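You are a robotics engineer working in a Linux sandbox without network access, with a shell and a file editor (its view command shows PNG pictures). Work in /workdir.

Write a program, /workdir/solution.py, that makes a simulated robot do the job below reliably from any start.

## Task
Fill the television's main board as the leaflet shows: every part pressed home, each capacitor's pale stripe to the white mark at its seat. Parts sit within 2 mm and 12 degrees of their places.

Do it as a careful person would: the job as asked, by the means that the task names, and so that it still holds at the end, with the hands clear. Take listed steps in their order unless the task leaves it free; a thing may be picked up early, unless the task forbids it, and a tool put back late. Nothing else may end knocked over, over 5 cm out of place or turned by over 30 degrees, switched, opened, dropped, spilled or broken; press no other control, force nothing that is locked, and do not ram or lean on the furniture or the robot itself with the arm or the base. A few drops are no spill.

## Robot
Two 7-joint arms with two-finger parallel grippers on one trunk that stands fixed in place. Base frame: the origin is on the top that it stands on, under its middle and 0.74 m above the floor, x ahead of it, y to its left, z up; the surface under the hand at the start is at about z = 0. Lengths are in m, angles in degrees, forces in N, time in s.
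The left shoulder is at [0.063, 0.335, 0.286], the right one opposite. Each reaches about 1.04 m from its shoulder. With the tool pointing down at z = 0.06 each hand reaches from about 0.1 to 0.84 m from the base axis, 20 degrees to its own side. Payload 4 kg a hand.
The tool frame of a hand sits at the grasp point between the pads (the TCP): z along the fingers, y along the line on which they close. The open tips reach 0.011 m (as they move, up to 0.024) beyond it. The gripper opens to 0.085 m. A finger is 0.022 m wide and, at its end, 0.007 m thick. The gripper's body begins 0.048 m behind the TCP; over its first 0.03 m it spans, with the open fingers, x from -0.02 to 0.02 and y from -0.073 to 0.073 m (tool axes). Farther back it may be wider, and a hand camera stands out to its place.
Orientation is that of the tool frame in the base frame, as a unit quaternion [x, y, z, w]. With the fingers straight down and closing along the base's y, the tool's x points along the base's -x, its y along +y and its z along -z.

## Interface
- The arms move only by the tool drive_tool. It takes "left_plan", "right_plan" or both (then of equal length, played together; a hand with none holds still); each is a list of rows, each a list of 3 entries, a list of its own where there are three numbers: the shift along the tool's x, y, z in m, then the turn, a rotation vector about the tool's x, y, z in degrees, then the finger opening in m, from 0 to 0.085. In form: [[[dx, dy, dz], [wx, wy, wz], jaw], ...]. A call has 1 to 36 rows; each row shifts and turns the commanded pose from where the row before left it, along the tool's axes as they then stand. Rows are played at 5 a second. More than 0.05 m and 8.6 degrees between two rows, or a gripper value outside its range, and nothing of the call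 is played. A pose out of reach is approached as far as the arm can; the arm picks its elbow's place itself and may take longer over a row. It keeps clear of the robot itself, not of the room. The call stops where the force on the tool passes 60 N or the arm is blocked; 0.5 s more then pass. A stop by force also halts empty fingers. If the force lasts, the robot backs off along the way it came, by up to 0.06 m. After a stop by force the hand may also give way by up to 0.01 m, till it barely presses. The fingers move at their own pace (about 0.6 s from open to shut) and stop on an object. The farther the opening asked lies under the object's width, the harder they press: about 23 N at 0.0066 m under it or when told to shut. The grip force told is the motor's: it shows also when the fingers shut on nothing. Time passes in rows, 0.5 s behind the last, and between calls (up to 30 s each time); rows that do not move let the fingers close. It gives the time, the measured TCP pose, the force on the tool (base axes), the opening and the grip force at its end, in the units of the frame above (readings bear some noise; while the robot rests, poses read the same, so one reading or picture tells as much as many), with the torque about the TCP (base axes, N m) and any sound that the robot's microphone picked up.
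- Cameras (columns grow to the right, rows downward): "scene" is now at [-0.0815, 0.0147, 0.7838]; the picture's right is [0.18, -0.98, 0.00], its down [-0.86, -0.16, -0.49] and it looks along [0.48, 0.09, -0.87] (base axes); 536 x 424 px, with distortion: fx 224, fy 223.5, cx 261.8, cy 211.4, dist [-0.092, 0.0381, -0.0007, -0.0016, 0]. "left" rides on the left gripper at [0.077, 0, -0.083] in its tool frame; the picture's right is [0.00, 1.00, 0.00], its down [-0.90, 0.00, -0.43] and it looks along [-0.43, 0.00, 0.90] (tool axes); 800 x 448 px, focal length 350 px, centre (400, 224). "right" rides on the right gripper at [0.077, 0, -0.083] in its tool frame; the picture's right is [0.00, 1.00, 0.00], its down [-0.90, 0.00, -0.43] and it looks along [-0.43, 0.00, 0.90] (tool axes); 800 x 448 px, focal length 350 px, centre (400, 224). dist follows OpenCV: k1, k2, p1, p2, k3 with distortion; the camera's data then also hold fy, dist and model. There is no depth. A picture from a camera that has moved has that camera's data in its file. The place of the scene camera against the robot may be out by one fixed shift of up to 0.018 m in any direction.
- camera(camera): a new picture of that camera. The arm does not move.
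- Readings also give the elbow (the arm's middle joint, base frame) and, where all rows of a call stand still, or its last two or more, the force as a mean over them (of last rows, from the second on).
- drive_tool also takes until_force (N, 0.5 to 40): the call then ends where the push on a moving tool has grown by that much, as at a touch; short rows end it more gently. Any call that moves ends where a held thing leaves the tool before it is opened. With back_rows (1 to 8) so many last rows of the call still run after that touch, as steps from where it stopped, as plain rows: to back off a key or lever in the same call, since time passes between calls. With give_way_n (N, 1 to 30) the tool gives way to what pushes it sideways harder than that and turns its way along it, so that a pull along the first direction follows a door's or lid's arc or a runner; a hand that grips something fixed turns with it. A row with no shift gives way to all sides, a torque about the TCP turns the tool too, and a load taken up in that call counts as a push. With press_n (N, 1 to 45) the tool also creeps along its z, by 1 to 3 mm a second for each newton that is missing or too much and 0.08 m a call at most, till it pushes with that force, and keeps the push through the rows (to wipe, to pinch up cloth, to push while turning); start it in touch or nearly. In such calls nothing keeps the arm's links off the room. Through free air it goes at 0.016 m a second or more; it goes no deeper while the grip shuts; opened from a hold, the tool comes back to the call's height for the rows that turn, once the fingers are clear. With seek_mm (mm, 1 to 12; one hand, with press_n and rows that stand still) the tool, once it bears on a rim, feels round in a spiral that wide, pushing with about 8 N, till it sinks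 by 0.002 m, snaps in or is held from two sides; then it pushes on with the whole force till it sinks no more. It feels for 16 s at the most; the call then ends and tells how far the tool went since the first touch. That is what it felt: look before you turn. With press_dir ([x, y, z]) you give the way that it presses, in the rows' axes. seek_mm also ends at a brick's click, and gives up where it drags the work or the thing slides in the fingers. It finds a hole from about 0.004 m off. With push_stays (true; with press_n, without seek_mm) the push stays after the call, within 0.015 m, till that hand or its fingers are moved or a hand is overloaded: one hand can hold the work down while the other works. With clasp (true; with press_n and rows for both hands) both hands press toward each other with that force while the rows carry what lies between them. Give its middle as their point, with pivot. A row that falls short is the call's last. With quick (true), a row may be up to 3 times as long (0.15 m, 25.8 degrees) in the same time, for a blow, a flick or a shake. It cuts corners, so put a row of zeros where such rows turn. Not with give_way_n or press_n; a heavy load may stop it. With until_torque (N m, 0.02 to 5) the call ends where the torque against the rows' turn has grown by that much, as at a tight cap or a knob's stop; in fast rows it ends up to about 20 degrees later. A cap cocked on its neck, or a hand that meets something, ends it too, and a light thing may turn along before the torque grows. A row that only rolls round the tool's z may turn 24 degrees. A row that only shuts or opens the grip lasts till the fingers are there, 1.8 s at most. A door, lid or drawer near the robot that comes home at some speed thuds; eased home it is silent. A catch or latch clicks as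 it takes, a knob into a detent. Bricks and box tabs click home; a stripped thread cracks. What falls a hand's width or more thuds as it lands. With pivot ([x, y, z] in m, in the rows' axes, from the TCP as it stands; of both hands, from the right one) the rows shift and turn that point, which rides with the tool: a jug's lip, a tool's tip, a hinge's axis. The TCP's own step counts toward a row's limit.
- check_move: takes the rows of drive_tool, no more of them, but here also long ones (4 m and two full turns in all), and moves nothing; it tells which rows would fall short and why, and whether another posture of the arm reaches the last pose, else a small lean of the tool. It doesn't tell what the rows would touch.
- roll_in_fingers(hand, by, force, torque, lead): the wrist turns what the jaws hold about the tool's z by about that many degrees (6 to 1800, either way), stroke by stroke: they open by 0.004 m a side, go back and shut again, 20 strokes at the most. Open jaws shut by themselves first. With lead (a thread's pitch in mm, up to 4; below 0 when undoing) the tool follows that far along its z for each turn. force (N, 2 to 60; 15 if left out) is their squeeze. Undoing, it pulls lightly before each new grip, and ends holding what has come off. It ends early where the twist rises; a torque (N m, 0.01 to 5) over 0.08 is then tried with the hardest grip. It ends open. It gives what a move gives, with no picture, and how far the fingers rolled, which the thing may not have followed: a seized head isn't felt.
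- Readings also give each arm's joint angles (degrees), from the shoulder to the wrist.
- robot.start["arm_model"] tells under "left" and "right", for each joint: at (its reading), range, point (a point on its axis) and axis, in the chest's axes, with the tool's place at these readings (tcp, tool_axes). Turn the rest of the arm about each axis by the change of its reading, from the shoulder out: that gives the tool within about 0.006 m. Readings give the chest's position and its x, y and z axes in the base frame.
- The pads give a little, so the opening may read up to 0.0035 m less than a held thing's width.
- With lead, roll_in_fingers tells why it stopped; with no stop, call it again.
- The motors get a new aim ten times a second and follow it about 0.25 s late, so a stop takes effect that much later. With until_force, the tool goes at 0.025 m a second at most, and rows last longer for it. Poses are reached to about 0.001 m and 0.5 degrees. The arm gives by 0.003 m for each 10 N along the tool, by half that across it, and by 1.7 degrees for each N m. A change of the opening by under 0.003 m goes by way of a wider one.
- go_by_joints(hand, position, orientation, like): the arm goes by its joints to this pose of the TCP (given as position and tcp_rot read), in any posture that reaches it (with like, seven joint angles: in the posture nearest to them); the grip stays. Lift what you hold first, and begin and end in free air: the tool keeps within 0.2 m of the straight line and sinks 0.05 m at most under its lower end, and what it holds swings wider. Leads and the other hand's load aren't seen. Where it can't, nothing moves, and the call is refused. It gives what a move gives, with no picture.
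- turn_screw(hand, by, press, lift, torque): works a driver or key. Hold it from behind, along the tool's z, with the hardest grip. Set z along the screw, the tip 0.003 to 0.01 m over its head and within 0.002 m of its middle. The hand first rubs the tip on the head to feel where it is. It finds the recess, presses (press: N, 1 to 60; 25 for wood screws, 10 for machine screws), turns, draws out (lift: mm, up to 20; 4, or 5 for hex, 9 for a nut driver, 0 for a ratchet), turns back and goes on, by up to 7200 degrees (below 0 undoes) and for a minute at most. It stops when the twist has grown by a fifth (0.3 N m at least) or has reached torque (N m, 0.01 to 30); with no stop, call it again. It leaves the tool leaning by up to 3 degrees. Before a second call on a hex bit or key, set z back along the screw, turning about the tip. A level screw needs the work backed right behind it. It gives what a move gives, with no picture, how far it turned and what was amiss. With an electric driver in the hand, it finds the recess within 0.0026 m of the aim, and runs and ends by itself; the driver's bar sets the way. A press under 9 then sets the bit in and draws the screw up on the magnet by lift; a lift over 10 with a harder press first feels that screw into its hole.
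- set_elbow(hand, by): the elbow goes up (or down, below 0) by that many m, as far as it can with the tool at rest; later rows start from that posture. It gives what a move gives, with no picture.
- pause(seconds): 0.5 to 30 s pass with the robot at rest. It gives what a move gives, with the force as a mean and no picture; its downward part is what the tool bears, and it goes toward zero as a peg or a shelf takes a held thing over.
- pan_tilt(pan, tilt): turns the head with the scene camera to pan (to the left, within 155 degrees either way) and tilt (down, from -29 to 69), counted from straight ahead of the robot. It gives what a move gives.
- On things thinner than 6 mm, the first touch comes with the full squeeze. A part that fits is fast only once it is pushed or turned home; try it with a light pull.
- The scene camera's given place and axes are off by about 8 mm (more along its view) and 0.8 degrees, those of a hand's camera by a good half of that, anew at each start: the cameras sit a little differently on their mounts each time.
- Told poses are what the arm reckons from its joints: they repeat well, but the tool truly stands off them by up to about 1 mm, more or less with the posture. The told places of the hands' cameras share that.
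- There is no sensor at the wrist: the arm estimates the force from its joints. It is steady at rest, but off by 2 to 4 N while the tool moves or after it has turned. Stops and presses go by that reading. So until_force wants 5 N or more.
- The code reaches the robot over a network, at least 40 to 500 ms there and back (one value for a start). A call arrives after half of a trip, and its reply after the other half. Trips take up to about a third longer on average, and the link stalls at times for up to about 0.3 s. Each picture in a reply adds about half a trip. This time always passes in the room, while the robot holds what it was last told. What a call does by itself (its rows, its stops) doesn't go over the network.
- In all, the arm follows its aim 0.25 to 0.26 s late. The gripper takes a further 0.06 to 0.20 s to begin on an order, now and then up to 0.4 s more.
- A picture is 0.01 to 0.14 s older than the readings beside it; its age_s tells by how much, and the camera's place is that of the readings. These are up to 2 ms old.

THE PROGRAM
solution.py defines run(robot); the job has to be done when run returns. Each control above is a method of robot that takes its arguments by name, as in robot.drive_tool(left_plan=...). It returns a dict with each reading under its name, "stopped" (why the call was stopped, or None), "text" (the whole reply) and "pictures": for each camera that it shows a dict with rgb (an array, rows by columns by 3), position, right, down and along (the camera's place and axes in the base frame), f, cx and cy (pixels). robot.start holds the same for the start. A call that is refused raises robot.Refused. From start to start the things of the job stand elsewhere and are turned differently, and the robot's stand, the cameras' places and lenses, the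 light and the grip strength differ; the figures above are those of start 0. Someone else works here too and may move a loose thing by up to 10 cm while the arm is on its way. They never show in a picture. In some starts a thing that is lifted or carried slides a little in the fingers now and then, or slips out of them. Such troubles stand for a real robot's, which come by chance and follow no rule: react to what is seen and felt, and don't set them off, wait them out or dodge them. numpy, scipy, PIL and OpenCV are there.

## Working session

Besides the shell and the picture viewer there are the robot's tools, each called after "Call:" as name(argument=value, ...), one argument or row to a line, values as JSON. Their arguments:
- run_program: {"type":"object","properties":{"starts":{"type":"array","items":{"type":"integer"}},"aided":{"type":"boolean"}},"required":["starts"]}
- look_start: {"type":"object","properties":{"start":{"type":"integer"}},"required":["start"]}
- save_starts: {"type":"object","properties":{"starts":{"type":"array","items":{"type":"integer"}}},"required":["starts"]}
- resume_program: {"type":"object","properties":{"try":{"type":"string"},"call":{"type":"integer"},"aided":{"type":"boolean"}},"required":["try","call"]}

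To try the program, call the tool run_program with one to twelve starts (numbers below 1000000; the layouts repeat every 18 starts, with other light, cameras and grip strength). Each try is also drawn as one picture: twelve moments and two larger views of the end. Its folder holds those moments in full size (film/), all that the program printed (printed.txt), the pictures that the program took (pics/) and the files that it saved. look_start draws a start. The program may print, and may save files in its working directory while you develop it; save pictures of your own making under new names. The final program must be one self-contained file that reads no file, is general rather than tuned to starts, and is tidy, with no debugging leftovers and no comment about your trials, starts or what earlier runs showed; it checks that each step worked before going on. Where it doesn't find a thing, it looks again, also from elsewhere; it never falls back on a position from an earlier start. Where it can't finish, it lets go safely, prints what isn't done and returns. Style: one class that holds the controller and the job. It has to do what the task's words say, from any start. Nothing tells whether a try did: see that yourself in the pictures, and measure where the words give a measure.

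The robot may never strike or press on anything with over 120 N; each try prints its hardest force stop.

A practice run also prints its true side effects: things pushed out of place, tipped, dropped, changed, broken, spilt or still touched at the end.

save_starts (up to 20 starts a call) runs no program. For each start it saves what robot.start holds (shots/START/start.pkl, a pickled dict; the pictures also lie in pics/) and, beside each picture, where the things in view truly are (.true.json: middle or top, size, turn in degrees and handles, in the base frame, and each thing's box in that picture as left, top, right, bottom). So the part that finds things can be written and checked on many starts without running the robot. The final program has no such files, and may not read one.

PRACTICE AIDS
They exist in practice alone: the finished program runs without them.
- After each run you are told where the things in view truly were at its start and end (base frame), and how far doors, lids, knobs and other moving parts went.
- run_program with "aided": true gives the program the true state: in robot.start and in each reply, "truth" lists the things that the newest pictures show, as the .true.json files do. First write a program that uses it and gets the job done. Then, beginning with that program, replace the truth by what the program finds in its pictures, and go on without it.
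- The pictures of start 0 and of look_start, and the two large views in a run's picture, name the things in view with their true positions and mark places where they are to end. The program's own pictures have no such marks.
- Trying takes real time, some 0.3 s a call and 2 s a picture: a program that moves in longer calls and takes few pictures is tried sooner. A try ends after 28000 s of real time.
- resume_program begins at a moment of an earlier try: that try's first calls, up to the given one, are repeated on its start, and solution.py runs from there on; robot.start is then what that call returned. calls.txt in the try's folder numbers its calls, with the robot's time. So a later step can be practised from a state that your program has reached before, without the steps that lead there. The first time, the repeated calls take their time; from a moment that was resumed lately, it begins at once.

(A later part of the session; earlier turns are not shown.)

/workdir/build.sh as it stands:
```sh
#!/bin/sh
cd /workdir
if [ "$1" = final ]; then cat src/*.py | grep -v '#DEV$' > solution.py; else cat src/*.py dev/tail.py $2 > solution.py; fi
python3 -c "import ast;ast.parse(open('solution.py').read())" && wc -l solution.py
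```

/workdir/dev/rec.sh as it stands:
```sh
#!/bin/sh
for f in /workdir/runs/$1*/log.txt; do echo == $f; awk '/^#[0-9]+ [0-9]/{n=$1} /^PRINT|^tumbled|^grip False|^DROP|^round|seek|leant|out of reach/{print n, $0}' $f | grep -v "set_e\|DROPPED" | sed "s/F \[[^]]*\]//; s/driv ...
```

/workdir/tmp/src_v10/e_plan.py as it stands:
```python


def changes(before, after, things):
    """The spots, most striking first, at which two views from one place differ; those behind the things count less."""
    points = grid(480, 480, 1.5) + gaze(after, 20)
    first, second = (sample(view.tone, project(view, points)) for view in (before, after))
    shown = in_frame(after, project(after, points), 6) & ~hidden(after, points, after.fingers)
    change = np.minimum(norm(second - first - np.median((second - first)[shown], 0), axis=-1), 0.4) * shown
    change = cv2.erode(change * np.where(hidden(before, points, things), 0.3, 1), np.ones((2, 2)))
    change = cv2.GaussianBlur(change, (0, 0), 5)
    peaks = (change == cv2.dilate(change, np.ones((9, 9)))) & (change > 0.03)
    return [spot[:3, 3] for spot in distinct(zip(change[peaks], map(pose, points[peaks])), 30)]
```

```bash
cd /workdir && cat src/d_parts.py src/e_plan.py
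```

```text
# ---------------------------------------------------------------- seeing the parts

STRETCH = np.linspace(-0.42, 0.42, 6)


def stretches(start, end, length):
    """Samples of a span, cut into stretches of about this length."""
    count = max(1, round(abs(end - start) / length))
    return start + (np.arange(count)[:, None] + 0.5 + STRETCH) * (end - start) / count


def creases(solid):
    """Stretches of a solid's edges: points on the fillet's axis, and the normals of the two faces that meet there."""
    middle, half, axes = (solid.low + solid.high) / 2, (solid.high - solid.low) / 2 - solid.fillet, np.eye(3)
    flat = half[2] < 0.3
    if solid.drum:
        angle = stretches(0, 2 * np.pi, min(0.8, 7 / half[0]))
        outward = np.stack([np.cos(angle), np.sin(angle), 0 * angle], -1)
        found = [(middle + outward * half[0] + side * axes[2] * half[2], outward, side * axes[2])
                 for side in ((1,) if flat else (1, -1))]
    else:
        found = [(middle + (a + b) * half + stretches(0.5 - half[i], half[i] - 0.5, 8)[..., None] * axes[i], a, b)
                 for i in range(3) if half[i] > 1.1
                 for a in (axes[i - 1], -axes[i - 1]) for b in (axes[i - 2], -axes[i - 2])
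                 if not (flat and (a + b)[2] < 0)]
    return np.concatenate([np.broadcast_arrays(*edge) for edge in found], 1)


def corners(solids):
    return np.array([corner for solid in solids for corner in product(*zip(solid.low, solid.high))])


def unit(vectors):
    return vectors / np.maximum(norm(vectors, axis=-1, keepdims=True), 1e-9)


def dot(a, b):
    return (a * b).sum(-1, keepdims=True)


def outline(shape, eye):
    """Stretches of the edges that face an eye at this place in the shape's frame, as points and tangents."""
    points, tangents = [], []
    for solid in shape.solids:
        axis, a, b = creases(solid)
        sight, tangent = unit(eye - axis), np.cross(a, b)
        faces = (dot(a, sight) > 0) * 1 + (dot(b, sight) > 0)
        rim = unit(np.cross(tangent, sight))
        bulge = np.where(faces == 2, unit(a + b), rim * np.sign(dot(rim, a + b)))
        facing = (faces > 0).all((1, 2))
        points.append((axis + solid.fillet * bulge)[facing])
        tangents.append(tangent[facing])
        middle, radius = (solid.low + solid.high)[:2] / 2, (solid.high - solid.low)[0] / 2
        away, z = complex(*(eye[:2] - middle)), (solid.low[2] + solid.fillet, solid.high[2] - solid.fillet)
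        if solid.drum and abs(away) > radius and z[1] - z[0] > 3:
            for angle in np.angle(away) + np.array([-1, 1]) * np.arccos(radius / abs(away)):
                points.append(stretches(*z, 8)[..., None] * [0, 0, 1] + [*middle + radius * np.array([np.cos(angle), np.sin(angle)]), 0])
                tangents.append(0 * points[-1] + [0, 0, 1])
    return np.concatenate(points), np.concatenate(tangents)


def entry(solid, start, way, inset=0.0):
    """How far along each ray it enters the solid, in lengths of way; infinite where it misses."""
    way = np.where(abs(way) < 1e-9, 1e-9, way)
    middle, half = (solid.low + solid.high) / 2, np.maximum((solid.high - solid.low) / 2 - inset, 0)
    start = start - middle
    first, last = -start / way - abs(half / way), -start / way + abs(half / way)
    first, last = first.max(-1), last.min(-1)
    if solid.drum:
        square = (way[..., :2] ** 2).sum(-1)
        nearest = -(start * way)[..., :2].sum(-1) / square
        chord = np.sqrt(np.maximum(nearest ** 2 + (half[0] ** 2 - (start[..., :2] ** 2).sum(-1)) / square, 0))
        first, last = np.maximum(first, nearest - chord), np.minimum(last, nearest + chord)
    return np.where((first < last) & (last > 0), first, np.inf)


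def hidden(view, points, things):
    """Which of the points lie behind one of the things, each given as its pose and its solids."""
    covered = np.zeros(points.shape[:-1], bool)
    for place, solids in things:
        eye = apply(inv(place), view.camera[:3, 3])
        way = apply(inv(place), points) - eye
        for solid in solids:
            covered |= entry(solid, eye, way, 0.1 + 0.32 * solid.fillet) < 1
    return covered


def clearance(points, things):
    """How far each point is from the nearest of the things or from the table top; below zero inside."""
    least = points[..., 2]
    for place, solids in things:
        local = apply(inv(place), points)
        for solid in solids:
            offset, half = abs(local - (solid.low + solid.high) / 2), (solid.high - solid.low) / 2
            if solid.drum:
                offset[..., :2] = norm(offset[..., :2], axis=-1, keepdims=True) * [1, 0]
            least = np.minimum(least, norm(np.maximum(offset - half, 0), axis=-1) + np.minimum((offset - half).max(-1), 0))
    return least


def tip_reach(jaw):
    """How far the finger tips stand beyond the TCP at this opening."""
    return np.sqrt(57.2 ** 2 - (jaw / 2 - 5.2) ** 2) - 33.0


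def finger_solids(jaw):
    """The fingers in the tool's frame: the pads, their backs and their links."""
    tip, pieces = tip_reach(jaw), ((22, 0.5, 7, 35, 0), (16, 6, 12.5, 40, 9), (26, 1, 15, 45, 35), (36, 1, 36, 90, 41))
    return [block(width, sorted((side * (jaw / 2 + inner), side * (jaw / 2 + outer))), (tip - back, tip - front))
            for width, inner, outer, back, front in pieces for side in (-1, 1)]


def tone_of(rgb):
    """The picture as log brightness and two colour differences, in which a step counts alike in light and shade."""
    logs = np.log(cv2.GaussianBlur(rgb, (0, 0), 0.6) + 20)
    return logs @ np.float32([[1 / 3, 1.2, 0.6], [1 / 3, -1.2, 0.6], [1 / 3, 0, -1.2]])


def edge_profiles(view, shape, place, things, offsets):
    """The stretches of the outline that the view shows: middles, normals, and the edge's strength at these offsets (pixels)."""
    points, tangents = outline(shape, apply(inv(place), view.camera[:3, 3]))
    points, tangents = apply(place, points), tangents @ place[:3, :3].T
    pixels = project(view, points)
    normals = unit((project(view, points + tangents) - pixels)[..., ::-1] * [-1, 1])
    shown = in_frame(view, pixels) & ~hidden(view, points, [(place, shape.solids), *view.fingers, *things])
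    wide = np.arange(offsets[0] - 0.75, offsets[-1] + 0.8, 0.25)
    taps = pixels[:, :, None] + wide[:, None] * normals[:, :, None]
    tones = sample(view.tone, taps.reshape(-1, len(wide), 2)).reshape(*taps.shape[:3], 3)
    tones = (tones * shown[..., None, None]).sum(1) / np.maximum(shown.sum(1), 1)[:, None, None]
    step = norm(tones[:, 6:] - tones[:, :-6], axis=-1)
    keep = (shown.sum(1) >= 4) & (norm(pixels[:, 0] - pixels[:, -1], axis=-1) > 2.5)
    return points.mean(1)[keep], unit(normals.mean(1))[keep], (step / (step + 0.15))[keep]


def strength_at(strength, offsets, shifts):
    """The mean strength of the edges for each row of shifts."""
    return sample(np.float32(strength), np.stack(np.broadcast_arrays((shifts - offsets[0]) * 4, range(len(strength))), -1)).mean(1)


def fit_shape(views, shape, place, reach, things=(), about=None):
    """The pose near place at which the shape's edges lie best on those of the views, and how well they do.

    reach gives, for three shifts and three turns in the frame `about` (by default the shape's own), how far to look.
    A search over a lattice comes first; then each edge is drawn to the peaks that lie ever closer to it.
    """
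    about = place if about is None else about
    steps = np.diag(np.array(reach, float))[np.flatnonzero(reach)]
    count = min(int(5000 ** (1 / len(steps))) | 1, 31)
    lattice = np.array(list(product(np.linspace(-1, 1, count), repeat=len(steps))))
    lever = np.radians(norm(apply(inv(about) @ place, corners(shape.solids)), axis=-1).max())
    scale = max(view.focal / norm((place - view.camera)[:3, 3]) for view in views)
    span, change = scale * np.hypot(norm(reach[:3]), lever * norm(reach[3:])), np.zeros(len(steps))

    def moved(by):
        return about @ pose(*np.split(by @ steps, 2)) @ inv(about)

    for stage, (limit, blur) in enumerate(((span + 2, max(span / count, 1)), (4, 1))):
        offsets, rates, strength = np.arange(-round(4 * limit), round(4 * limit) + 1) / 4, [], []
        for view in views:
            points, normals, profiles = edge_profiles(view, shape, moved(change) @ place, things, offsets)
            nudged = [apply(moved(change + nudge) @ inv(moved(change)), points) for nudge in np.eye(len(steps)) / 10]
            rates += list(np.hstack([10 * dot(project(view, one) - project(view, points), normals) for one in nudged]))
            strength += list(profiles)
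        if len(rates) < 6:
            return place, 0.0
        rates, strength, start = np.array(rates), np.array(strength), change
        if stage == 0:
            change = lattice[np.argmax(strength_at(strength, offsets, lattice @ rates.T) - 0.02 * (lattice ** 2).sum(1))]
        peaks = strength ** 2 * (strength == cv2.dilate(strength, np.ones((1, 5))))
        for width in np.geomspace(blur, 0.6, 10):
            pull = peaks * np.exp(-0.5 * ((offsets - rates @ (change - start)[:, None]) / width) ** 2)
            stiffness = rates.T * pull.sum(1) @ rates
            change = np.linalg.solve(stiffness + 0.5 * np.eye(len(steps)), stiffness @ start + rates.T @ pull @ offsets)
    return moved(change) @ place, strength_at(strength, offsets, [rates @ (change - start)])[0]


def wooden_squares(view, z, things):
    """Rough poses of the squares, as large as a stand, that are warmer in colour than what lies round them."""
    step, half = 2.0, STAND[0].high[0]
    points = grid(440, 440, step) + gaze(view, z)
    pixels = project(view, points)
    shown = in_frame(view, pixels) & ~hidden(view, points, [*view.fingers, *things])
    warmth = np.where(shown, sample(view.tone, pixels)[..., 1], np.nan)
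    middle, side, found = (np.array(warmth.shape) - 1) / 2, round(half / step), []
    for turn in np.arange(0, 90, 2.0):
        turned, score = cv2.warpAffine(warmth, cv2.getRotationMatrix2D(middle, turn, 1), warmth.shape, borderValue=np.nan), 0
        for axis, window in ((0, (2 * side, 2)), (1, (2, 2 * side))):
            fall = np.nan_to_num(np.roll(turned, 1, axis) - np.roll(turned, -1, axis))
            fall = cv2.blur(np.clip(fall / 0.12, -1, 1), window)
            score += np.roll(fall, -side, axis) - np.roll(fall, side, axis)
        peaks = (score > 1.5) & (score == cv2.dilate(score, np.ones((side, side))))
        found += [(value, pose(gaze(view, z), (0, 0, turn)) @ level(*(at[::-1] - middle) * step, 0))
                  for value, at in zip(score[peaks], np.argwhere(peaks))]
    return distinct(found, half)


def distinct(scored, distance):
    """The scored poses, best first, without those that lie within this distance of a better one."""
    kept = []
    for _, place in sorted(scored, key=lambda pair: -pair[0]):
        if all(norm((place - other)[:3, 3]) > distance for other in kept):
            kept.append(place)
    return kept


def assembly(solids, members):
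    """One shape made of these solids and of the members, each given as its offset and its kind."""
    return Record(solids=solids + [Record(**{**vars(solid), "low": solid.low + offset, "high": solid.high + offset})
                                   for offset, member in members for solid in member.body])


def top_of(view, shape, place):
    """The tones on the top face of a part."""
    points = grid(*shape.size[:2] / 2 - 1, 0.5).reshape(-1, 3)
    points = points[norm(points, axis=-1) <= (points.max() if shape.body[0].drum else np.inf)]
    return sample(view.tone, project(view, apply(place, [points + (0, 0, shape.body[0].high[2])])))[0]


def pale_turn(views, shape, place):
    """By how much the pale sector on a capacitor's top is turned away from its -x, where the stripe belongs."""
    turns, window = np.arange(-180, 180), np.arange(-50, 51)
    ring = -np.outer(shape.size[0] * np.array([0.35, 0.375, 0.4]), np.exp(1j * np.radians(turns)))
    ring = apply(place, np.stack([ring.real, ring.imag, np.full(ring.shape, shape.height)], -1))
    light = np.mean([sample(view.tone, project(view, ring))[..., 0] for view in views], (0, 1))
    sectors = light[(turns[:, None] + window + 180) % 360]
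    best = np.argmax(sectors @ np.where(abs(window) < 35, 1 / 69, -1 / 32))
    pale = sectors[best] > (np.median(sectors[best][20:-20]) + np.median(light)) / 2
    return turns[best] + window @ pale / max(pale.sum(), 1)


# ---------------------------------------------------------------- finding a part that fell

def changes(before, after, things, possible):
    """The possible spots, most striking first, at which two views from one place differ; those behind the things count less."""
    points = grid(600, 600, 1.5) + gaze(after, 20)
    first, second = (sample(view.tone, project(view, points)) for view in (before, after))
    shown = possible(points) & in_frame(after, project(after, points), 6) & ~hidden(after, points, after.fingers)
    change = np.minimum(norm(second - first - np.median((second - first)[shown], 0), axis=-1), 0.4) * shown
    change = cv2.erode(change * np.where(hidden(before, points, things), 0.3, 1), np.ones((2, 2)))
    change = cv2.GaussianBlur(change, (0, 0), 5)
    peaks = (change == cv2.dilate(change, np.ones((9, 9)))) & (change > 0.03)
    return [spot[:3, 3] for spot in distinct(zip(change[peaks], map(pose, points[peaks])), 30)]


def edge_maps(view):
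    """For twelve directions of an edge, how strong a one lies near each pixel."""
    across, along = np.mgrid[-7:8, -7:8]
    kernel = np.float32(across * np.exp(-across ** 2 / 2 - along ** 2 / 24))
    kernels = [cv2.warpAffine(kernel, cv2.getRotationMatrix2D((7, 7), -angle, 1), (15, 15)) for angle in range(0, 180, 15)]
    steps = [norm(cv2.filter2D(view.tone, -1, one * 1.5 / (kernel * across).sum()), axis=-1) for one in kernels]
    steps = np.maximum(steps - np.roll(steps, 6, 0), 0)
    return np.array([cv2.GaussianBlur(cv2.dilate(step / (step + 0.15), np.ones((3, 3))), (0, 0), 1.5) for step in steps])


def tumbled_poses(views, shape, middles):
    """Rough poses, best first, at which the views may show the shape, turned in any way, with its middle at one of these points."""
    ups = unit(np.array([up for up in product((0, -0.41, 0.41, -1, 1), repeat=3) if max(np.abs(up)) == 1]))
    tilts = [pose(turn=Rotation.align_vectors((0, 0, 1), up)[0].as_rotvec(degrees=True)) for up in ups]
    turns = [level(0, 0, 0, yaw) @ tilt @ pose(-shape.middle) for tilt in tilts for yaw in range(0, 360, 15)]
    aspects, centre, scores = [], middles.mean(0), np.zeros((len(turns), len(middles)), np.float32)
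    for eye in shape.middle + 220 * ups:
        points, tangents = (values.mean(1) for values in outline(shape, eye))
        shown = ~hidden(Record(camera=pose(eye)), points, [(np.eye(4), shape.solids)])
        aspects.append(np.array([points, points + tangents])[:, shown])
    for view in views:
        shifts = np.int32(np.round((project(view, middles) - project(view, centre)) / 2))
        pad = 2 * abs(shifts).max()
        windows = sliding_window_view(np.pad(edge_maps(view), ((0, 0), (pad, pad), (pad, pad))), (2 * pad + 1,) * 2, (1, 2))
        for turn, score in zip(turns, scores):
            aspect = aspects[np.argmax(ups @ turn[:3, :3].T @ (view.camera[:3, 3] - centre))]
            pixels, ahead = project(view, apply(turn, aspect) + centre)
            x, y = np.int32(np.clip(pixels + 0.5, 0, np.array(view.rgb.shape[1::-1]) - 1)).T
            direction = np.int32(np.round(np.angle((ahead - pixels) @ [1, 1j], deg=True) / 15)) % 12
            crowding = np.exp(-cdist(pixels, pixels) ** 2 / 50).sum(1)
            votes = np.average(windows[direction, y, x, ::2, ::2], 0, np.float32(1 / crowding))
            score += votes[tuple((shifts + pad // 2).T[::-1])]
    return [pose(middles[scores[i].argmax()]) @ turns[i] for i in np.argsort(-scores.max(1))]


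def fit_tumbled(views, shape, middles, things):
    """The pose, turned in any way and clear of the things, at which the shape best fits the views, and how well it does."""
    body = cloud(shape.body, 8)
    rough = (place for place in tumbled_poses(views, shape, middles) if clearance(apply(place, body), things).min() > -6)
    fits = [fit_shape(views, shape, place, (3, 3, 3, 12, 12, 12), things, place @ pose(shape.middle)) for place in islice(rough, 40)]
    fits = [fit for fit in fits if clearance(apply(fit[0], body), things).min() > -2.5]
    return max(fits, key=lambda fit: fit[1], default=(None, 0))


def right_way_round(views, shape, place, top, things):
    """Of the turns of an upright part about its own axis, the one at which it fits and its top looks as it did before."""
    if shape.striped:
        return place @ level(0, 0, 0, pale_turn(views, shape, place))

    def merit(fit):
        seen = np.mean([top_of(view, shape, fit[0]) for view in views], 0)
        return fit[1] + 0.2 * unit((seen - seen.mean(0)).ravel()) @ unit((top - top.mean(0)).ravel())

    fits = [fit_shape(views, shape, place @ level(0, 0, 0, turn), (2, 2, 2, 4, 4, 8), things) for turn in range(0, 360, 15)]
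    LOG("round", np.array([[merit(fit), fit[1]] for fit in fits[::6]]).T.ravel(), np.argmax([merit(fit) for fit in fits]) * 15)  #DEV
    return max(fits, key=merit)[0]


# ---------------------------------------------------------------- grips: poses of a tool in the frame of a part

DOWN = pose(turn=(0, 180, 0))
PAD_HALF_WIDTH = 11


def cloud(solids, step):
    """Points all through the solids, about this far apart."""
    points = []
    for solid in solids:
        half = (solid.high - solid.low) / 2
        inner = np.stack(np.meshgrid(*[np.linspace(-1, 1, int(2 * h / step) + 2) for h in half]), -1).reshape(-1, 3)
        if solid.drum:
            inner[:, :2] /= np.maximum(norm(inner[:, :2], axis=-1, keepdims=True), 1)
        points.append(solid.low + half + inner * half)
    return np.concatenate(points)


def hand_solids(jaw):
    """The fingers, the gripper's body and the camera in the tool's frame."""
    return [*finger_solids(jaw), block(40, 136, (-75, -52)), block((-38, 95), 92, (-90, -70))]


def has_room(tool, jaw, things):
    """Whether the hand, at this pose and opening, is clear of the things and of the table."""
    return all(clearance(apply(tool, cloud([solid], 6)), things).min() > 0.8 for solid in hand_solids(jaw))


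def between_pads(points, x, tips, margin):
    """The points, given in a tool's axes, that lie between pads with their middle at x and their ends at tips."""
    return points[(abs(points[:, 0] - x) < PAD_HALF_WIDTH + margin) & (abs(points[:, 2] - tips + 17) < 17 + margin)]


def grip_at(axes, points, x, tips, upright=False):
    """The grip with these axes, centred on what lies between the pads; None unless they bear on two proper faces."""
    near, within = (between_pads(points, x, tips, margin)[:, 1] for margin in (1.5, -2.5))
    if not len(within) or np.ptp(within) < np.ptp(near) - 0.6:
        return None
    bearing = min((within < near.min() + 0.8).sum(), (within > near.max() - 0.8).sum())
    tool = axes @ pose((x, (near.min() + near.max()) / 2, tips - tip_reach(np.ptp(near))))
    foot = apply(tool, corners(finger_solids(np.ptp(near))[:2]))[:, 2].min()
    return Record(tool=tool, width=np.ptp(near), bearing=bearing, foot=foot, upright=upright)


def upright_grips(shape):
    """The grips with which a part can be pressed into its seat, best first."""
    for lean, rise in product((0, 12, -12, 22, -22), (0, 2, 3.5, 5, 6.5, 9)):
        axes = level(0, 0, shape.tips + rise + 8 + abs(lean) / 5, 90 * shape.across - 90) @ DOWN @ pose(turn=(0, lean, 0))
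        if grip := grip_at(axes, apply(inv(axes), cloud(shape.body, 1.5)), 0, 8, upright=True):
            yield grip


def leaves_foot_free(grip, shape):
    """Whether the other hand has room to take the part by its foot."""
    return grip.foot > min(0.5 * shape.body[0].high[2], 14) and grip.tool[2, 2] < 0.1


def loose_grips(shape, place, home):
    """Grips from above for a part that lies anyhow, best first; the camera should point along home."""
    down, body, grips = -place[2, :3], cloud(shape.solids, 1.5), []
    yaws = np.degrees(np.arctan2(down[1], down[0])) + np.r_[-30:31:30, 150:211:30] if shape.body[0].drum else range(0, 360, 90)
    sides = [(0, 0, yaw) for yaw in yaws] + [(90, 0, 0), (-90, 0, 0)]
    for side, lean in product(sides, (0, 15, -15, 30, -30)):
        axes = pose(shape.middle, side) @ DOWN
        axes = axes @ pose(turn=(0, np.degrees(np.arctan2(down @ axes[:3, 0], down @ axes[:3, 2])) + lean, 0))
        points = apply(inv(axes), body)
        for x, short in product(np.linspace(-1, 1, 21) * (points[:, 0].max() + 6), (1.5, 4, 7, 11, 16, 22, 30)):
            if grip := grip_at(axes, points, x, points[:, 2].max() - short):
                grip.merit = (4 * leaves_foot_free(grip, shape) + np.tanh(grip.bearing / 40) - abs(x) / 100
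                              + 2 * down @ axes[:3, 2] + 0.3 * home @ (place @ axes)[:2, 0])
                grips.append(grip)
    yield from sorted(grips, key=lambda grip: -grip.merit)


def foot_grip(shape, grip):
    """The grip with which the other hand, coming along the line on which this grip closes, takes the part by its foot; or None."""
    highest = min(0.62 * grip.foot, 0.36 * shape.body[0].high[2], 9)
    for height in (highest, 0.7 * highest, 0.5 * highest) if leaves_foot_free(grip, shape) else ():
        axes = level(0, 0, height - PAD_HALF_WIDTH, np.degrees(np.arctan2(*-grip.tool[1::-1, 1]))) @ pose(turn=(0, 90, 0))
        if found := grip_at(axes, apply(inv(axes), cloud(shape.body, 1.5)), 0, 7):
            return found
    return None
```

```bash
cd /workdir && sed -i 's/^EVERY, ONLY, LIMIT = .*/EVERY, ONLY, LIMIT = 1, (5, 14, 15, 16), 2000/' dev/exp_drop.py && ./build.sh dev dev/exp_drop.py
```

```text
1334 solution.py
```

Call:
run_program(
  starts=[3,7,9,14],
  aided=true,
)

```text
start 3: the program ran to its end; ended at 1369 s after 810 calls; force stops 0; side effects: none; picture: runs/018_start3/film.png
truly, at the start (base frame, m): main board middle [0.309, 0.122, 0.015], turned -143.0 degrees; fuse carrier middle [0.129, -0.008, 0.018], turned -135.0 degrees; fuse carrier middle [0.084, -0.149, 0.018], turned -135.0 degrees; coil can middle [0.451, 0.286, 0.021], turned -135.0 degrees; coil can middle [0.546, 0.285, 0.021], turned -135.0 degrees; relay middle [0.083, -0.054, 0.021], turned -135.0 degrees; delay line middle [0.544, 0.38, 0.024], turned -135.0 degrees; short capacitor middle [0.177, -0.056, 0.025], turned -135.0 degrees; short capacitor middle [0.036, -0.101, 0.025], turned -135.0 degrees; yellow signal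 card middle [0.548, 0.19, 0.031], turned -135.0 degrees; blue signal card middle [0.592, 0.332, 0.031], turned -135.0 degrees; red signal card middle [0.594, 0.237, 0.031], turned -135.0 degrees; green signal card middle [0.5, 0.238, 0.031], turned -135.0 degrees; tall capacitor middle [0.131, -0.103, 0.03], turned -135.0 degrees; tall capacitor middle [0.226, -0.104, 0.03], turned -135.0 degrees; tuner can middle [0.498, 0.333, 0.035], turned -135.0 degrees
truly, at the end (base frame, m): main board middle [0.309, 0.122, 0.015], turned -143.0 degrees; fuse carrier middle [0.129, -0.007, 0.018], turned -135.0 degrees; fuse carrier middle [0.084, -0.149, 0.018], turned -135.0 degrees; coil can middle [0.451, 0.286, 0.021], turned -134.0 degrees; coil can middle [0.546, 0.285, 0.021], turned -135.0 degrees; relay middle [0.083, -0.054, 0.021], turned -135.0 degrees; delay line middle [0.353, 0.232, 0.031], turned -143.0 degrees; short capacitor middle [0.177, -0.053, 0.026], turned -135.0 degrees; short capacitor middle [0.036, -0.101, 0.025], turned -135.0 degrees; yellow signal card middle [0.548, 0.19, 0.031], turned -135.0 degrees; blue signal card middle [0.592, 0.332, 0.031], turned -134.0 degrees; red signal card middle [0.594, 0.237, 0.031], turned -135.0 degrees; green signal card middle [0.499, 0.238, 0.031], turned -134.0 degrees; tall capacitor middle [0.092, -0.077, 0.025], turned 103.0 degrees; tall capacitor middle [0.225, -0.103, 0.03], turned -135.0 degrees; tuner can middle [0.5, 0.326, 0.021], turned 87.0 degrees
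tuner can (lost), line transformer (nowhere to be seen)
t 1368.9 calls 810 pics 109 real 1804 cpu 312

start 7: the program ran to its end; ended at 182 s after 89 calls; force stops 0; side effects: mb delay is still touched; picture: runs/018_start7/film.png
truly, at the start (base frame, m): main board middle [0.364, 0.133, 0.015], turned -126.0 degrees; fuse carrier middle [0.165, 0.028, 0.018], turned -135.0 degrees; fuse carrier middle [0.119, -0.114, 0.018], turned -135.0 degrees; coil can middle [0.474, 0.337, 0.021], turned -135.0 degrees; coil can middle [0.569, 0.336, 0.021], turned -135.0 degrees; relay middle [0.118, -0.019, 0.021], turned -135.0 degrees; delay line middle [0.568, 0.431, 0.024], turned -135.0 degrees; short capacitor middle [0.213, -0.021, 0.025], turned -135.0 degrees; short capacitor middle [0.071, -0.066, 0.025], turned -135.0 degrees; yellow signal card middle [0.571, 0.241, 0.031], turned -135.0 degrees; blue signal card middle [0.616, 0.383, 0.031], turned -135.0 degrees; red signal card middle [0.617, 0.288, 0.031], turned -135.0 degrees; green signal card middle [0.523, 0.289, 0.031], turned -135.0 degrees; tall capacitor middle [0.166, -0.067, 0.03], turned -135.0 degrees; tall capacitor middle [0.261, -0.069, 0.03], turned -135.0 degrees; tuner can middle [0.521, 0.384, 0.035], turned -135.0 degrees
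truly, at the end (base frame, m): main board middle [0.364, 0.133, 0.015], turned -126.0 degrees; fuse carrier middle [0.165, 0.028, 0.018], turned -135.0 degrees; fuse carrier middle [0.119, -0.114, 0.018], turned -135.0 degrees; coil can middle [0.474, 0.337, 0.021], turned -135.0 degrees; coil can middle [0.569, 0.336, 0.021], turned -135.0 degrees; relay middle [0.118, -0.019, 0.021], turned -135.0 degrees; delay line middle [0.515, 0.197, 0.369], turned -91.0 degrees; short capacitor middle [0.213, -0.021, 0.025], turned -135.0 degrees; short capacitor middle [0.071, -0.066, 0.025], turned -135.0 degrees; yellow signal card middle [0.571, 0.241, 0.031], turned -135.0 degrees; blue signal card middle [0.616, 0.382, 0.031], turned -135.0 degrees; red signal card middle [0.617, 0.288, 0.031], turned -135.0 degrees; green signal card middle [0.522, 0.289, 0.031], turned -135.0 degrees; tall capacitor middle [0.166, -0.067, 0.03], turned -135.0 degrees; tall capacitor middle [0.261, -0.069, 0.03], turned -135.0 degrees; tuner can middle [0.521, 0.384, 0.035], turned -135.0 degrees
Stopped: the arm does not reach that far
delay line (in the hand)
t 181.5 calls 89 pics 16 real 242 cpu 15

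start 9: the program ran to its end; ended at 1047 s after 707 calls; force stops 0; side effects: none; picture: runs/018_start9/film.png
truly, at the start (base frame, m): main board middle [0.325, 0.026, 0.015], turned -129.0 degrees; fuse carrier middle [0.094, -0.043, 0.018], turned -135.0 degrees; fuse carrier middle [0.049, -0.185, 0.018], turned -135.0 degrees; coil can middle [0.417, 0.261, 0.021], turned -142.0 degrees; coil can middle [0.511, 0.249, 0.021], turned -142.0 degrees; relay middle [0.047, -0.09, 0.021], turned -135.0 degrees; delay line middle [0.521, 0.343, 0.024], turned -142.0 degrees; short capacitor middle [0.142, -0.091, 0.025], turned -135.0 degrees; short capacitor middle [0.001, -0.136, 0.025], turned -135.0 degrees; yellow signal card middle [0.502, 0.155, 0.031], turned -142.0 degrees; blue signal card middle [0.563, 0.29, 0.031], turned -142.0 degrees; red signal card middle [0.553, 0.196, 0.031], turned -142.0 degrees; green signal card middle [0.459, 0.208, 0.031], turned -142.0 degrees; tall capacitor middle [0.095, -0.138, 0.03], turned -135.0 degrees; tall capacitor middle [0.19, -0.139, 0.03], turned -135.0 degrees; tuner can middle [0.469, 0.302, 0.035], turned -142.0 degrees
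truly, at the end (base frame, m): main board middle [0.325, 0.026, 0.015], turned -129.0 degrees; fuse carrier middle [0.094, -0.041, 0.018], turned -135.0 degrees; fuse carrier middle [0.049, -0.182, 0.018], turned -135.0 degrees; coil can middle [0.417, 0.261, 0.021], turned -142.0 degrees; coil can middle [0.511, 0.249, 0.021], turned -142.0 degrees; relay middle [0.047, -0.088, 0.021], turned -135.0 degrees; delay line middle [0.34, 0.142, 0.037], turned 51.0 degrees; short capacitor middle [0.142, -0.089, 0.025], turned -135.0 degrees; short capacitor middle [0.001, -0.134, 0.025], turned -135.0 degrees; yellow signal card middle [0.502, 0.155, 0.031], turned -142.0 degrees; blue signal card middle [0.563, 0.29, 0.031], turned -142.0 degrees; red signal card middle [0.553, 0.196, 0.031], turned -142.0 degrees; green signal card middle [0.459, 0.208, 0.031], turned -142.0 degrees; tall capacitor middle [0.095, -0.136, 0.03], turned -135.0 degrees; tall capacitor middle [0.19, -0.138, 0.03], turned -135.0 degrees; tuner can middle [0.358, 0.415, 0.008], turned 94.0 degrees
tuner can (lost)
t 1047.2 calls 707 pics 91 real 1474 cpu 202

start 14: the program ran to its end; ended at 2018 s after 1107 calls; force stops 0; side effects: mb sink is still touched; picture: runs/018_start14/film.png
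truly, at the start (base frame, m): main board middle [0.343, 0.168, 0.015], turned -139.0 degrees; fuse carrier middle [0.168, 0.021, 0.018], turned -134.0 degrees; fuse carrier middle [0.127, -0.121, 0.018], turned -134.0 degrees; coil can middle [0.483, 0.326, 0.021], turned -136.0 degrees; coil can middle [0.578, 0.323, 0.021], turned -136.0 degrees; relay middle [0.123, -0.027, 0.021], turned -134.0 degrees; delay line middle [0.579, 0.418, 0.024], turned -136.0 degrees; short capacitor middle [0.218, -0.026, 0.025], turned -134.0 degrees; short capacitor middle [0.077, -0.074, 0.025], turned -134.0 degrees; yellow signal card middle [0.578, 0.228, 0.031], turned -136.0 degrees; blue signal card middle [0.626, 0.369, 0.031], turned -136.0 degrees; red signal card middle [0.625, 0.274, 0.031], turned -136.0 degrees; green signal card middle [0.531, 0.277, 0.031], turned -136.0 degrees; tall capacitor middle [0.172, -0.074, 0.03], turned -134.0 degrees; tall capacitor middle [0.267, -0.073, 0.03], turned -134.0 degrees; tuner can middle [0.531, 0.372, 0.035], turned -136.0 degrees
truly, at the end (base frame, m): main board middle [0.343, 0.168, 0.015], turned -139.0 degrees; fuse carrier middle [0.168, 0.021, 0.018], turned -134.0 degrees; fuse carrier middle [0.127, -0.121, 0.018], turned -134.0 degrees; coil can middle [0.483, 0.326, 0.021], turned -136.0 degrees; coil can middle [0.565, 0.332, 0.02], turned -132.0 degrees; relay middle [0.122, -0.027, 0.021], turned -134.0 degrees; delay line middle [0.152, -0.017, 0.018], turned 111.0 degrees; short capacitor middle [0.218, -0.026, 0.025], turned -134.0 degrees; short capacitor middle [0.077, -0.074, 0.025], turned -134.0 degrees; yellow signal card middle [0.577, 0.228, 0.031], turned -136.0 degrees; blue signal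 card middle [0.625, 0.369, 0.031], turned -136.0 degrees; red signal card middle [0.629, 0.278, 0.031], turned -136.0 degrees; green signal card middle [0.53, 0.277, 0.031], turned -136.0 degrees; tall capacitor middle [0.172, -0.074, 0.03], turned -134.0 degrees; tall capacitor middle [0.267, -0.073, 0.03], turned -134.0 degrees; tuner can middle [0.53, 0.372, 0.035], turned -136.0 degrees
delay line (lost), heat sink (in the right hand)
t 2017.9 calls 1107 pics 127 real 2636 cpu 377
```

```bash
cd /workdir && dev/rec.sh 018 120
```

```text
== /workdir/runs/018_start14/log.txt
#30 DROP 5
#60 tumbled delay line 0.63 [473.78 442.07 3.03] [ 0.01 1. -0.02]
#60 grip False 36.70 52.70 14.92 14 [482.32 432.46 24.99 -47.04 0.53 -0.57]
#101 tumbled delay line 0.67 [477.18 364.37 199.47] [-0.01 0.01 1. ]
#101 round [0.59 0.22 0.83 0.21 0.67 0.21 0.67 0.21] 180
#101 grip False 8.90 24.90 15.71 84 [477.37 364.24 225.74 59. 0.12 0.19]
#149 tumbled delay line 0.69 [477.58 363.49 199.05] [0.01 0.01 1. ]
#149 round [0.77 0.24 0.69 0.11 0.69 0.17 0.69 0.17] 0
#149 grip False 8.90 24.90 15.68 84 [477.4 363.31 225.35 -30.45 0.5 -0.29]
#197 tumbled delay line 0.68 [477. 363.26 199.93] [-0.02 -0.01 1. ]
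#197 round [0.69 0.06 0.75 0.22 0.68 0.13 0.68 0.13] 180
#197 grip False 8.90 24.90 15.58 84 [476.9 363.1 226.22 -30.54 0.35 -0.2 ]
#245 tumbled delay line 0.68 [477.12 363.42 200.25] [-0.01 -0.01 1. ]
#245 round [0.68 0.09 0.77 0.29 0.68 0.18 0.68 0.18] 180
#245 grip False 8.90 24.90 15.73 84 [477. 363.11 226.67 -30.56 0.59 -0.35]
#293 tumbled delay line 0.68 [477.65 364.48 199.82] [0.02 0.01 1. ]
#293 round [0.76 0.22 0.68 0.06 0.68 0.13 0.68 0.13] 0
#293 grip False 8.90 24.90 15.58 84 [477.41 364.29 226.03 -30.75 0.55 -0.33]
#342 tumbled delay line 0.68 [476.77 363.06 200.69] [-0.03 -0.01 1. ]
#342 round [0.68 0.07 0.75 0.21 0.67 0.13 0.67 0.13] 180
#342 grip False 8.90 24.90 15.44 84 [476.57 362.9 226.82 -30.6 0.45 -0.27]
#390 tumbled delay line 0.68 [477.91 364.42 201.17] [0.02 0.01 1. ]
#390 round [0.75 0.24 0.67 0.06 0.67 0.13 0.67 0.13] 15
#390 grip False 8.90 24.90 15.35 84 [477.91 364.25 227.36 -30.76 0.21 -0.13]
#438 tumbled delay line 0.68 [477.58 363.61 201.54] [0.03 0.02 1. ]
#438 round [0.76 0.23 0.68 0.07 0.68 0.14 0.68 0.14] 0
#438 grip False 8.90 24.90 15.27 84 [477.37 363.29 227.62 -30.54 0.74 -0.44]
#487 tumbled delay line 0.68 [477.47 364.17 200.23] [0.02 0.01 1. ]
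#487 round [0.76 0.22 0.68 0.05 0.68 0.13 0.68 0.13] 15
#487 grip False 8.90 24.90 15.40 84 [477.35 363.94 226.37 -30.65 0.44 -0.26]
#512 DROP 14
#542 tumbled heat sink 0.64 [578.13 288.17 25.33] [-0. -1. 0.01]
#542 grip False 34.00 44.00 19.52 84 [570.23 285.18 41.99 21.21 -0.25 -0.1 ]
#583 tumbled heat sink 0.58 [473.23 367.27 213.16] [0. 0.01 1. ]
#583 round [0.75 0.32 0.44 0.32 0.57 0.3 0.29 0.33] 15
#583 grip False 34.00 50.00 15.84 180 [473.29 367.27 229.97 -31.44 -0.08 0.05]
#636 tumbled heat sink 0.57 [482.35 362.75 213.9 ] [ 0. -0. 1.]
#636 round [0.76 0.25 0.45 0.4 0.57 0.31 0.3 0.32] 0
#636 grip False 21.00 37.00 15.92 73 [479.97 364.13 231.73 59.68 -0.11 -0.19]
#689 tumbled heat sink 0.58 [476.72 364.01 208.4 ] [ 0. -0. 1.]
#689 round [0.77 0.3 0.42 0.34 0.58 0.24 0.27 0.27] 0
#689 grip False 21.00 37.00 15.95 72 [475.29 361.65 226.21 -31.13 0.16 -0.1 ]
#743 tumbled heat sink 0.58 [477.3 364. 208.65] [-0.01 -0. 1. ]
#743 round [0.75 0.34 0.53 0.32 0.57 0.27 0.38 0.3 ] 15
#743 grip False 21.00 37.00 15.88 78 [478.73 366.35 226.41 -31.57 -0.2 0.12]
#796 tumbled heat sink 0.59 [476.64 364.25 209.92] [-0.01 -0.01 1. ]
#796 round [0.77 0.31 0.42 0.33 0.58 0.25 0.27 0.26] 0
#796 grip False 21.00 37.00 15.87 78 [475.15 361.81 227.71 -30.97 0.43 -0.26]
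#810 PRINT heat sink: it slipped out of the fingers
#842 tumbled heat sink 0.44 [635.54 282.4 34.38] [ 0.98 0.19 -0.01]
#870 tumbled heat sink 0.22 [541.91 400.23 63.36] [ 0.94 0.13 -0.32]
#897 tumbled heat sink 0.21 [455.08 342.77 68.55] [0.51 0.65 0.56]
#924 tumbled heat sink 0.59 [408.59 388.43 6.95] [-0. 1. 0.]
#924 grip False 34.00 50.00 16.71 132 [403.51 386.02 26.07 24.44 0.25 0.11]
#965 tumbled heat sink 0.58 [480.8 362.04 214.2 ] [-0.01 -0.04 1. ]
#965 round [0.77 0.37 0.42 0.37 0.58 0.31 0.28 0.31] 0
#965 grip False 21.00 37.00 15.82 81 [477.84 363.76 231.81 59.75 -1.19 -2.04]
#1018 tumbled heat sink 0.60 [477.77 363.92 208.53] [-0. 0. 1.]
#1018 round [0.79 0.3 0.4 0.34 0.6 0.25 0.27 0.27] 345
#1018 grip False 21.00 37.00 15.92 73 [476.41 361.67 226.34 -30.94 -0.2 0.12]
#1071 tumbled heat sink 0.58 [477.52 364.28 207.74] [-0.01 -0. 1. ]
#1071 round [0.75 0.34 0.54 0.34 0.58 0.26 0.39 0.3 ] 15
#1071 grip False 21.00 37.00 15.81 82 [478.94 366.59 225.49 -31.43 -0.02 0.01]
#1107 PRINT Not done: fuse carrier (in its stand), fuse carrier (in its stand), coil can (in its stand), coil can (in it
== /workdir/runs/018_start3/log.txt
#31 DROP 5
#59 tumbled delay line 0.68 [352.41 232.77 41.06] [0.03 0.02 1. ]
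#59 round [0.73 0.16 0.72 0.14 0.68 0.16 0.68 0.15] 0
#83 DROP 14
#113 tumbled heat sink 0.57 [314.78 58.28 49.17] [-0.01 0. 1. ]
#113 round [0.74 0.28 0.42 0.29 0.57 0.32 0.31 0.31] 0
#135 DROP 15
#165 tumbled tuner can 0.61 [390.29 131.32 38.32] [ 0.01 -1. 0.03]
#165 grip False 57.90 73.90 14.10 108 [ 390.36 131.28 50.2 -118.04 0.18 0.35]
#177 PRINT tuner can: the right hand met something on its way to it
#190 PRINT tuner can: the right hand met something on its way to it
#232 tumbled tuner can 0.51 [479.05 366.15 215.26] [-0. -0. 1.]
#232 round [0.63 0.17 0.36 0.24 0.51 0.16 0.39 0.13] 0
#232 grip False 57.90 73.90 15.99 180 [479.06 366.16 225.01 -30.61 -0.05 0.03]
#283 tumbled tuner can 0.53 [478.16 365.02 211.43] [-0. -0. 1.]
#283 round [0.71 0.22 0.32 0.17 0.53 0.14 0.42 0.15] 0
#283 grip False 57.90 73.90 24.00 108 [478.14 364.96 229.14 -30.35 0.12 -0.07]
#333 tumbled tuner can 0.52 [477.54 365.25 211.15] [-0. 0. 1.]
#333 round [0.65 0.16 0.37 0.22 0.52 0.15 0.4 0.13] 0
#333 grip False 57.90 73.90 23.98 108 [477.56 365.3 228.89 -30.61 -0.07 0.04]
#383 tumbled tuner can 0.51 [478.43 364.43 212.79] [ 0. -0. 1.]
#383 round [0.7 0.21 0.32 0.18 0.51 0.14 0.41 0.15] 15
#383 grip False 57.90 73.90 24.00 108 [478.45 364.49 230.5 -30.65 -0.19 0.11]
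#434 tumbled tuner can 0.53 [477.12 364.05 211.47] [-0. -0. 1.]
#434 round [0.65 0.16 0.37 0.21 0.53 0.15 0.4 0.12] 0
#434 grip False 57.90 73.90 23.98 108 [477.17 364.11 229.2 -30.31 -0.26 0.15]
#484 tumbled tuner can 0.52 [477.33 364.95 212.1 ] [0.01 0. 1. ]
#484 round [0.7 0.21 0.32 0.18 0.51 0.14 0.41 0.15] 15
#484 grip False 57.90 73.90 23.94 108 [477.39 365.04 229.78 -30.64 -0.27 0.16]
#534 tumbled tuner can 0.52 [477.96 365.14 210.89] [-0. 0. 1.]
#534 round [0.65 0.17 0.37 0.22 0.52 0.16 0.4 0.13] 0
#534 grip False 57.90 73.90 23.96 108 [478.02 365.2 228.64 -30.7 -0.08 0.05]
#585 tumbled tuner can 0.52 [477.89 363.46 212.91] [0.01 0. 1. ]
#585 round [0.7 0.23 0.33 0.17 0.52 0.14 0.42 0.15] 15
#585 grip False 57.90 73.90 15.95 180 [477.93 363.47 222.71 -30.72 -0.35 0.21]
#613 DROP 16
#641 tumbled line transformer 0.22 [185.04 -68.78 70.36] [ 0.92 -0.08 -0.38]
#667 tumbled line transformer 0.33 [166.34 -86.28 35.98] [-0.44 0.9 0.01]
#695 tumbled line transformer 0.26 [108.26 -70.46 46.29] [ 0.9 -0.02 -0.44]
#722 tumbled line transformer 0.26 [110. -75.28 44.73] [ 0.94 0.05 -0.33]
#751 tumbled line transformer 0 0 0
#780 tumbled line transformer 0 0 0
#807 tumbled line transformer 0.23 [503.54 345.91 46.84] [ 0.6 -0.61 -0.52]
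#810 PRINT Not done: fuse carrier (in its stand), fuse carrier (in its stand), coil can (in its stand), coil can (in its
== /workdir/runs/018_start7/log.txt
#30 DROP 5
#60 tumbled delay line 0.68 [463.32 278.44 10.55] [-0.01 0.86 -0.52]
#60 grip False 36.70 52.70 -7.24 86 [461.98 276.96 23.83 45.39 0.26 0.27]
#66 #66 112.50 : 16} [219.2 52.6 121.5] w 36.80 25.00  left hand out of reach, approached as far as the arm can: row 13 
#68 PRINT delay line: the arm does not reach that far
#69 #69 125.10 : 15} [191.6 17.6 142.9] w 36.80 25.80  left hand out of reach, approached as far as the arm can: row 13 
#71 PRINT delay line: the arm does not reach that far
#72 #72 133.80 : 15} [190.3 16.6 144.7] w 36.80 25.40  left hand out of reach, approached as far as the arm can: row 13 
#74 PRINT delay line: the arm does not reach that far
#75 #75 142.60 : 15} [190.6 15.3 142.8] w 37.30 25.60  left hand out of reach, approached as far as the arm can: row 13 
#77 PRINT delay line: the arm does not reach that far
#78 #78 151.10 : 15} [190.4 15.6 142.1] w 37.30 25.80  left hand out of reach, approached as far as the arm can: row 13 
#80 PRINT delay line: the arm does not reach that far
#81 #81 159.50 : 15} [191.2 16. 142.1] w 37.30 25.60  left hand out of reach, approached as far as the arm can: row 13 (
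#83 PRINT delay line: the arm does not reach that far
#84 #84 167.70 : 14} [190.8 16.6 141.8] w 37.30 25.80  left hand out of reach, approached as far as the arm can: row 12 
#86 PRINT delay line: the arm does not reach that far
#87 #87 176.40 : 15} [189.7 16.6 143.1] w 37.30 26.10  left hand out of reach, approached as far as the arm can: row 13 
#89 PRINT Stopped: the arm does not reach that far
#89 PRINT Not done: fuse carrier (in its stand), fuse carrier (in its stand), coil can (in its stand), coil can (in its 
== /workdir/runs/018_start9/log.txt
#29 DROP 5
#57 tumbled delay line 0.68 [337.77 162.1 33.55] [0.01 0. 1. ]
#57 round [0.7 0.18 0.72 0.23 0.67 0.21 0.67 0.21] 195
#83 DROP 14
#86 tumbled heat sink 0 0 0
#112 tumbled heat sink 0.59 [602.02 234.22 41.82] [-0. -0.01 1. ]
#112 round [0.79 0.4 0.42 0.23 0.59 0.3 0.27 0.3 ] 0
#135 DROP 15
#163 tumbled tuner can 0.64 [384.87 209.16 15.52] [-0.1 0.98 0.19]
#163 grip False 57.90 73.90 14.18 66 [383.33 209.98 32.77 61.82 -2.72 -5.08]
#205 tumbled tuner can 0.61 [478.94 363.87 212.55] [ 0. -0.01 1. ]
#205 round [0.79 0.22 0.38 0.2 0.61 0.17 0.47 0.19] 15
#205 grip False 57.90 73.90 23.81 108 [478.9 363.94 230.26 -30.75 -0.08 0.05]
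#258 tumbled tuner can 0.61 [478.67 364.18 213.26] [0. 0. 1.]
#258 round [0.74 0.19 0.42 0.23 0.61 0.19 0.46 0.17] 0
#258 grip False 57.90 73.90 15.98 180 [478.65 364.16 222.98 -31.09 0.2 -0.12]
#311 tumbled tuner can 0.59 [479.19 364.04 211.34] [ 0.01 -0.01 1. ]
#311 round [0.77 0.21 0.37 0.21 0.59 0.16 0.46 0.19] 15
#311 grip False 57.90 73.90 23.94 108 [479.3 364.2 229.09 -31.04 -0.47 0.28]
#364 tumbled tuner can 0.60 [478.96 364.63 211.8 ] [-0. 0.01 1. ]
#364 round [0.73 0.21 0.42 0.22 0.6 0.19 0.46 0.16] 345
#364 grip False 57.90 73.90 23.91 108 [479. 364.61 229.49 -31.09 -0.02 0.01]
#418 tumbled tuner can 0.60 [478.91 363.89 210.83] [-0. -0.01 1. ]
#418 round [0.78 0.23 0.38 0.21 0.6 0.17 0.47 0.18] 15
#418 grip False 57.90 73.90 23.96 108 [478.96 363.82 228.57 -30.79 0.03 -0.02]
#472 tumbled tuner can 0.60 [478.22 364.37 211.49] [0.01 0.01 1. ]
#472 round [0.73 0.2 0.42 0.24 0.6 0.19 0.46 0.17] 345
#472 grip False 57.90 73.90 23.93 108 [478.19 364.25 229.21 -30.99 0.42 -0.25]
#525 tumbled tuner can 0.59 [479.14 364.39 211.56] [-0. -0.01 1. ]
#525 round [0.77 0.22 0.37 0.21 0.59 0.16 0.46 0.19] 0
#525 grip False 57.90 73.90 23.84 108 [479.1 364.36 229.32 -30.88 0.19 -0.12]
#578 tumbled tuner can 0.60 [478.76 364.78 212.35] [0.01 0.01 1. ]
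#578 round [0.73 0.2 0.42 0.22 0.6 0.18 0.45 0.16] 0
#578 grip False 57.90 73.90 23.91 108 [478.68 364.67 230.07 -31.04 0.36 -0.22]
#632 tumbled tuner can 0.60 [478.96 364.35 209.63] [ 0. -0.01 1. ]
#632 round [0.78 0.24 0.38 0.21 0.6 0.18 0.47 0.18] 0
#632 grip False 57.90 73.90 23.87 108 [478.99 364.41 227.38 -30.84 -0.19 0.11]
#646 PRINT tuner can: it slipped out of the fingers
#662 DROP 16
#690 tumbled line transformer 0.60 [310.95 -84.91 59. ] [-0. -0.02 1. ]
#690 round [0.67 0.4 0.37 0.24 0.6 0.32 0.39 0.27] 15
#707 PRINT Not done: fuse carrier (in its stand), fuse carrier (in its stand), coil can (in its stand), coil can (in its
```

```bash
cd /workdir && tail -22 runs/018_start7/log.txt | cut -c1-330
```

```text
PRINT delay line: the arm does not reach that far
#75 142.60 drive {'left_plan': 15} [190.6  15.3 142.8] F [-1.6, 0.3, 0.9] w 37.30 25.60 q [ 37  11 -29 145 -27  -2  30] left hand out of reach, approached as far as the arm can: row 13 (row 13: joint 4 at its end (1 is at the shoulder); short by 0.007 m and 1.0 degrees)
#76 144.50 drive {'left_plan': 6} [192.4  15.5 379.9] F [-1.6, -0.6, 0.8] w 37.30 25.40 q [ 37 -15 -16 111 -15  58  18]
#77 147.70 go_by {'hand': 'left'} [519.5 197.4 380.1] F [-3.7, -1.5, 0.2] w 37.30 26.10 q [ 17  22   1  64   0  93 -15]
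PRINT delay line: the arm does not reach that far
#78 151.10 drive {'left_plan': 15} [190.4  15.6 142.1] F [-1.2, 0.8, 2.1] w 37.30 25.80 q [ 37  11 -28 145 -28  -2  31] left hand out of reach, approached as far as the arm can: row 13 (row 13: joint 4 at its end (1 is at the shoulder); short by 0.007 m and 1.0 degrees)
#79 153.00 drive {'left_plan': 6} [191.1  16.1 379.9] F [-2.3, -0.4, 1.8] w 37.30 26.10 q [ 38 -16 -16 111 -15  58  18]
#80 156.20 go_by {'hand': 'left'} [519.2 197.3 379.8] F [-2.7, -1.6, 0.4] w 37.30 26.10 q [ 16  22   1  64   0  92 -15]
PRINT delay line: the arm does not reach that far
#81 159.50 drive {'left_plan': 15} [191.2  16.  142.1] F [-2.1, -0.9, 0.9] w 37.30 25.60 q [ 37  11 -28 145 -25  -1  28] left hand out of reach, approached as far as the arm can: row 13 (row 13: joint 4 at its end (1 is at the shoulder); short by 0.007 m and 1.0 degrees)
#82 161.40 drive {'left_plan': 6} [191.1  16.3 380.1] F [-2.4, -0.2, 1.1] w 37.30 25.90 q [ 36 -16 -17 111 -15  58  18]
#83 164.60 go_by {'hand': 'left'} [519.2 197.1 379.5] F [-2.6, -1.5, 0.7] w 37.30 25.50 q [ 16  22   1  64   0  92 -15]
PRINT delay line: the arm does not reach that far
#84 167.70 drive {'left_plan': 14} [190.8  16.6 141.8] F [-2.6, 0.7, 2.5] w 37.30 25.80 q [ 37  10 -28 145 -26  -2  30] left hand out of reach, approached as far as the arm can: row 12 (row 12: joint 4 at its end (1 is at the shoulder); short by 0.005 m and 1.0 degrees)
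#85 169.70 drive {'left_plan': 6} [191.9  17.  380.7] F [-2.1, -0.3, 1.0] w 37.30 25.50 q [ 35 -16 -18 111 -16  58  19]
#86 172.80 go_by {'hand': 'left'} [519.4 197.2 379.8] F [-2.2, -1.5, 0.3] w 37.30 25.90 q [ 16  22   1  64   0  92 -15]
PRINT delay line: the arm does not reach that far
#87 176.40 drive {'left_plan': 15} [189.7  16.6 143.1] F [-1.3, 0.7, 2.1] w 37.30 26.10 q [ 34  11 -31 144 -29  -1  33] left hand out of reach, approached as far as the arm can: row 13 (row 13: joint 4 at its end (1 is at the shoulder); short by 0.007 m and 1.0 degrees)
#88 178.30 drive {'left_plan': 6} [188.7  17.5 380.9] F [-1.5, 0.0, 1.3] w 37.30 25.70 q [ 37 -16 -16 111 -16  59  18]
#89 181.50 go_by {'hand': 'left'} [519.8 196.9 379.9] F [-3.0, -2.1, 0.4] w 37.30 26.00 q [ 17  23   1  63   0  93 -15]
PRINT Stopped: the arm does not reach that far
PRINT Not done: fuse carrier (in its stand), fuse carrier (in its stand), coil can (in its stand), coil can (in its stand), relay (in its stand), delay line (in the hand), short capacitor (in its stand), short capacitor (in its stand), yellow signal card (in its stand), blue signal card (in its stand), red signal card (in its st
```

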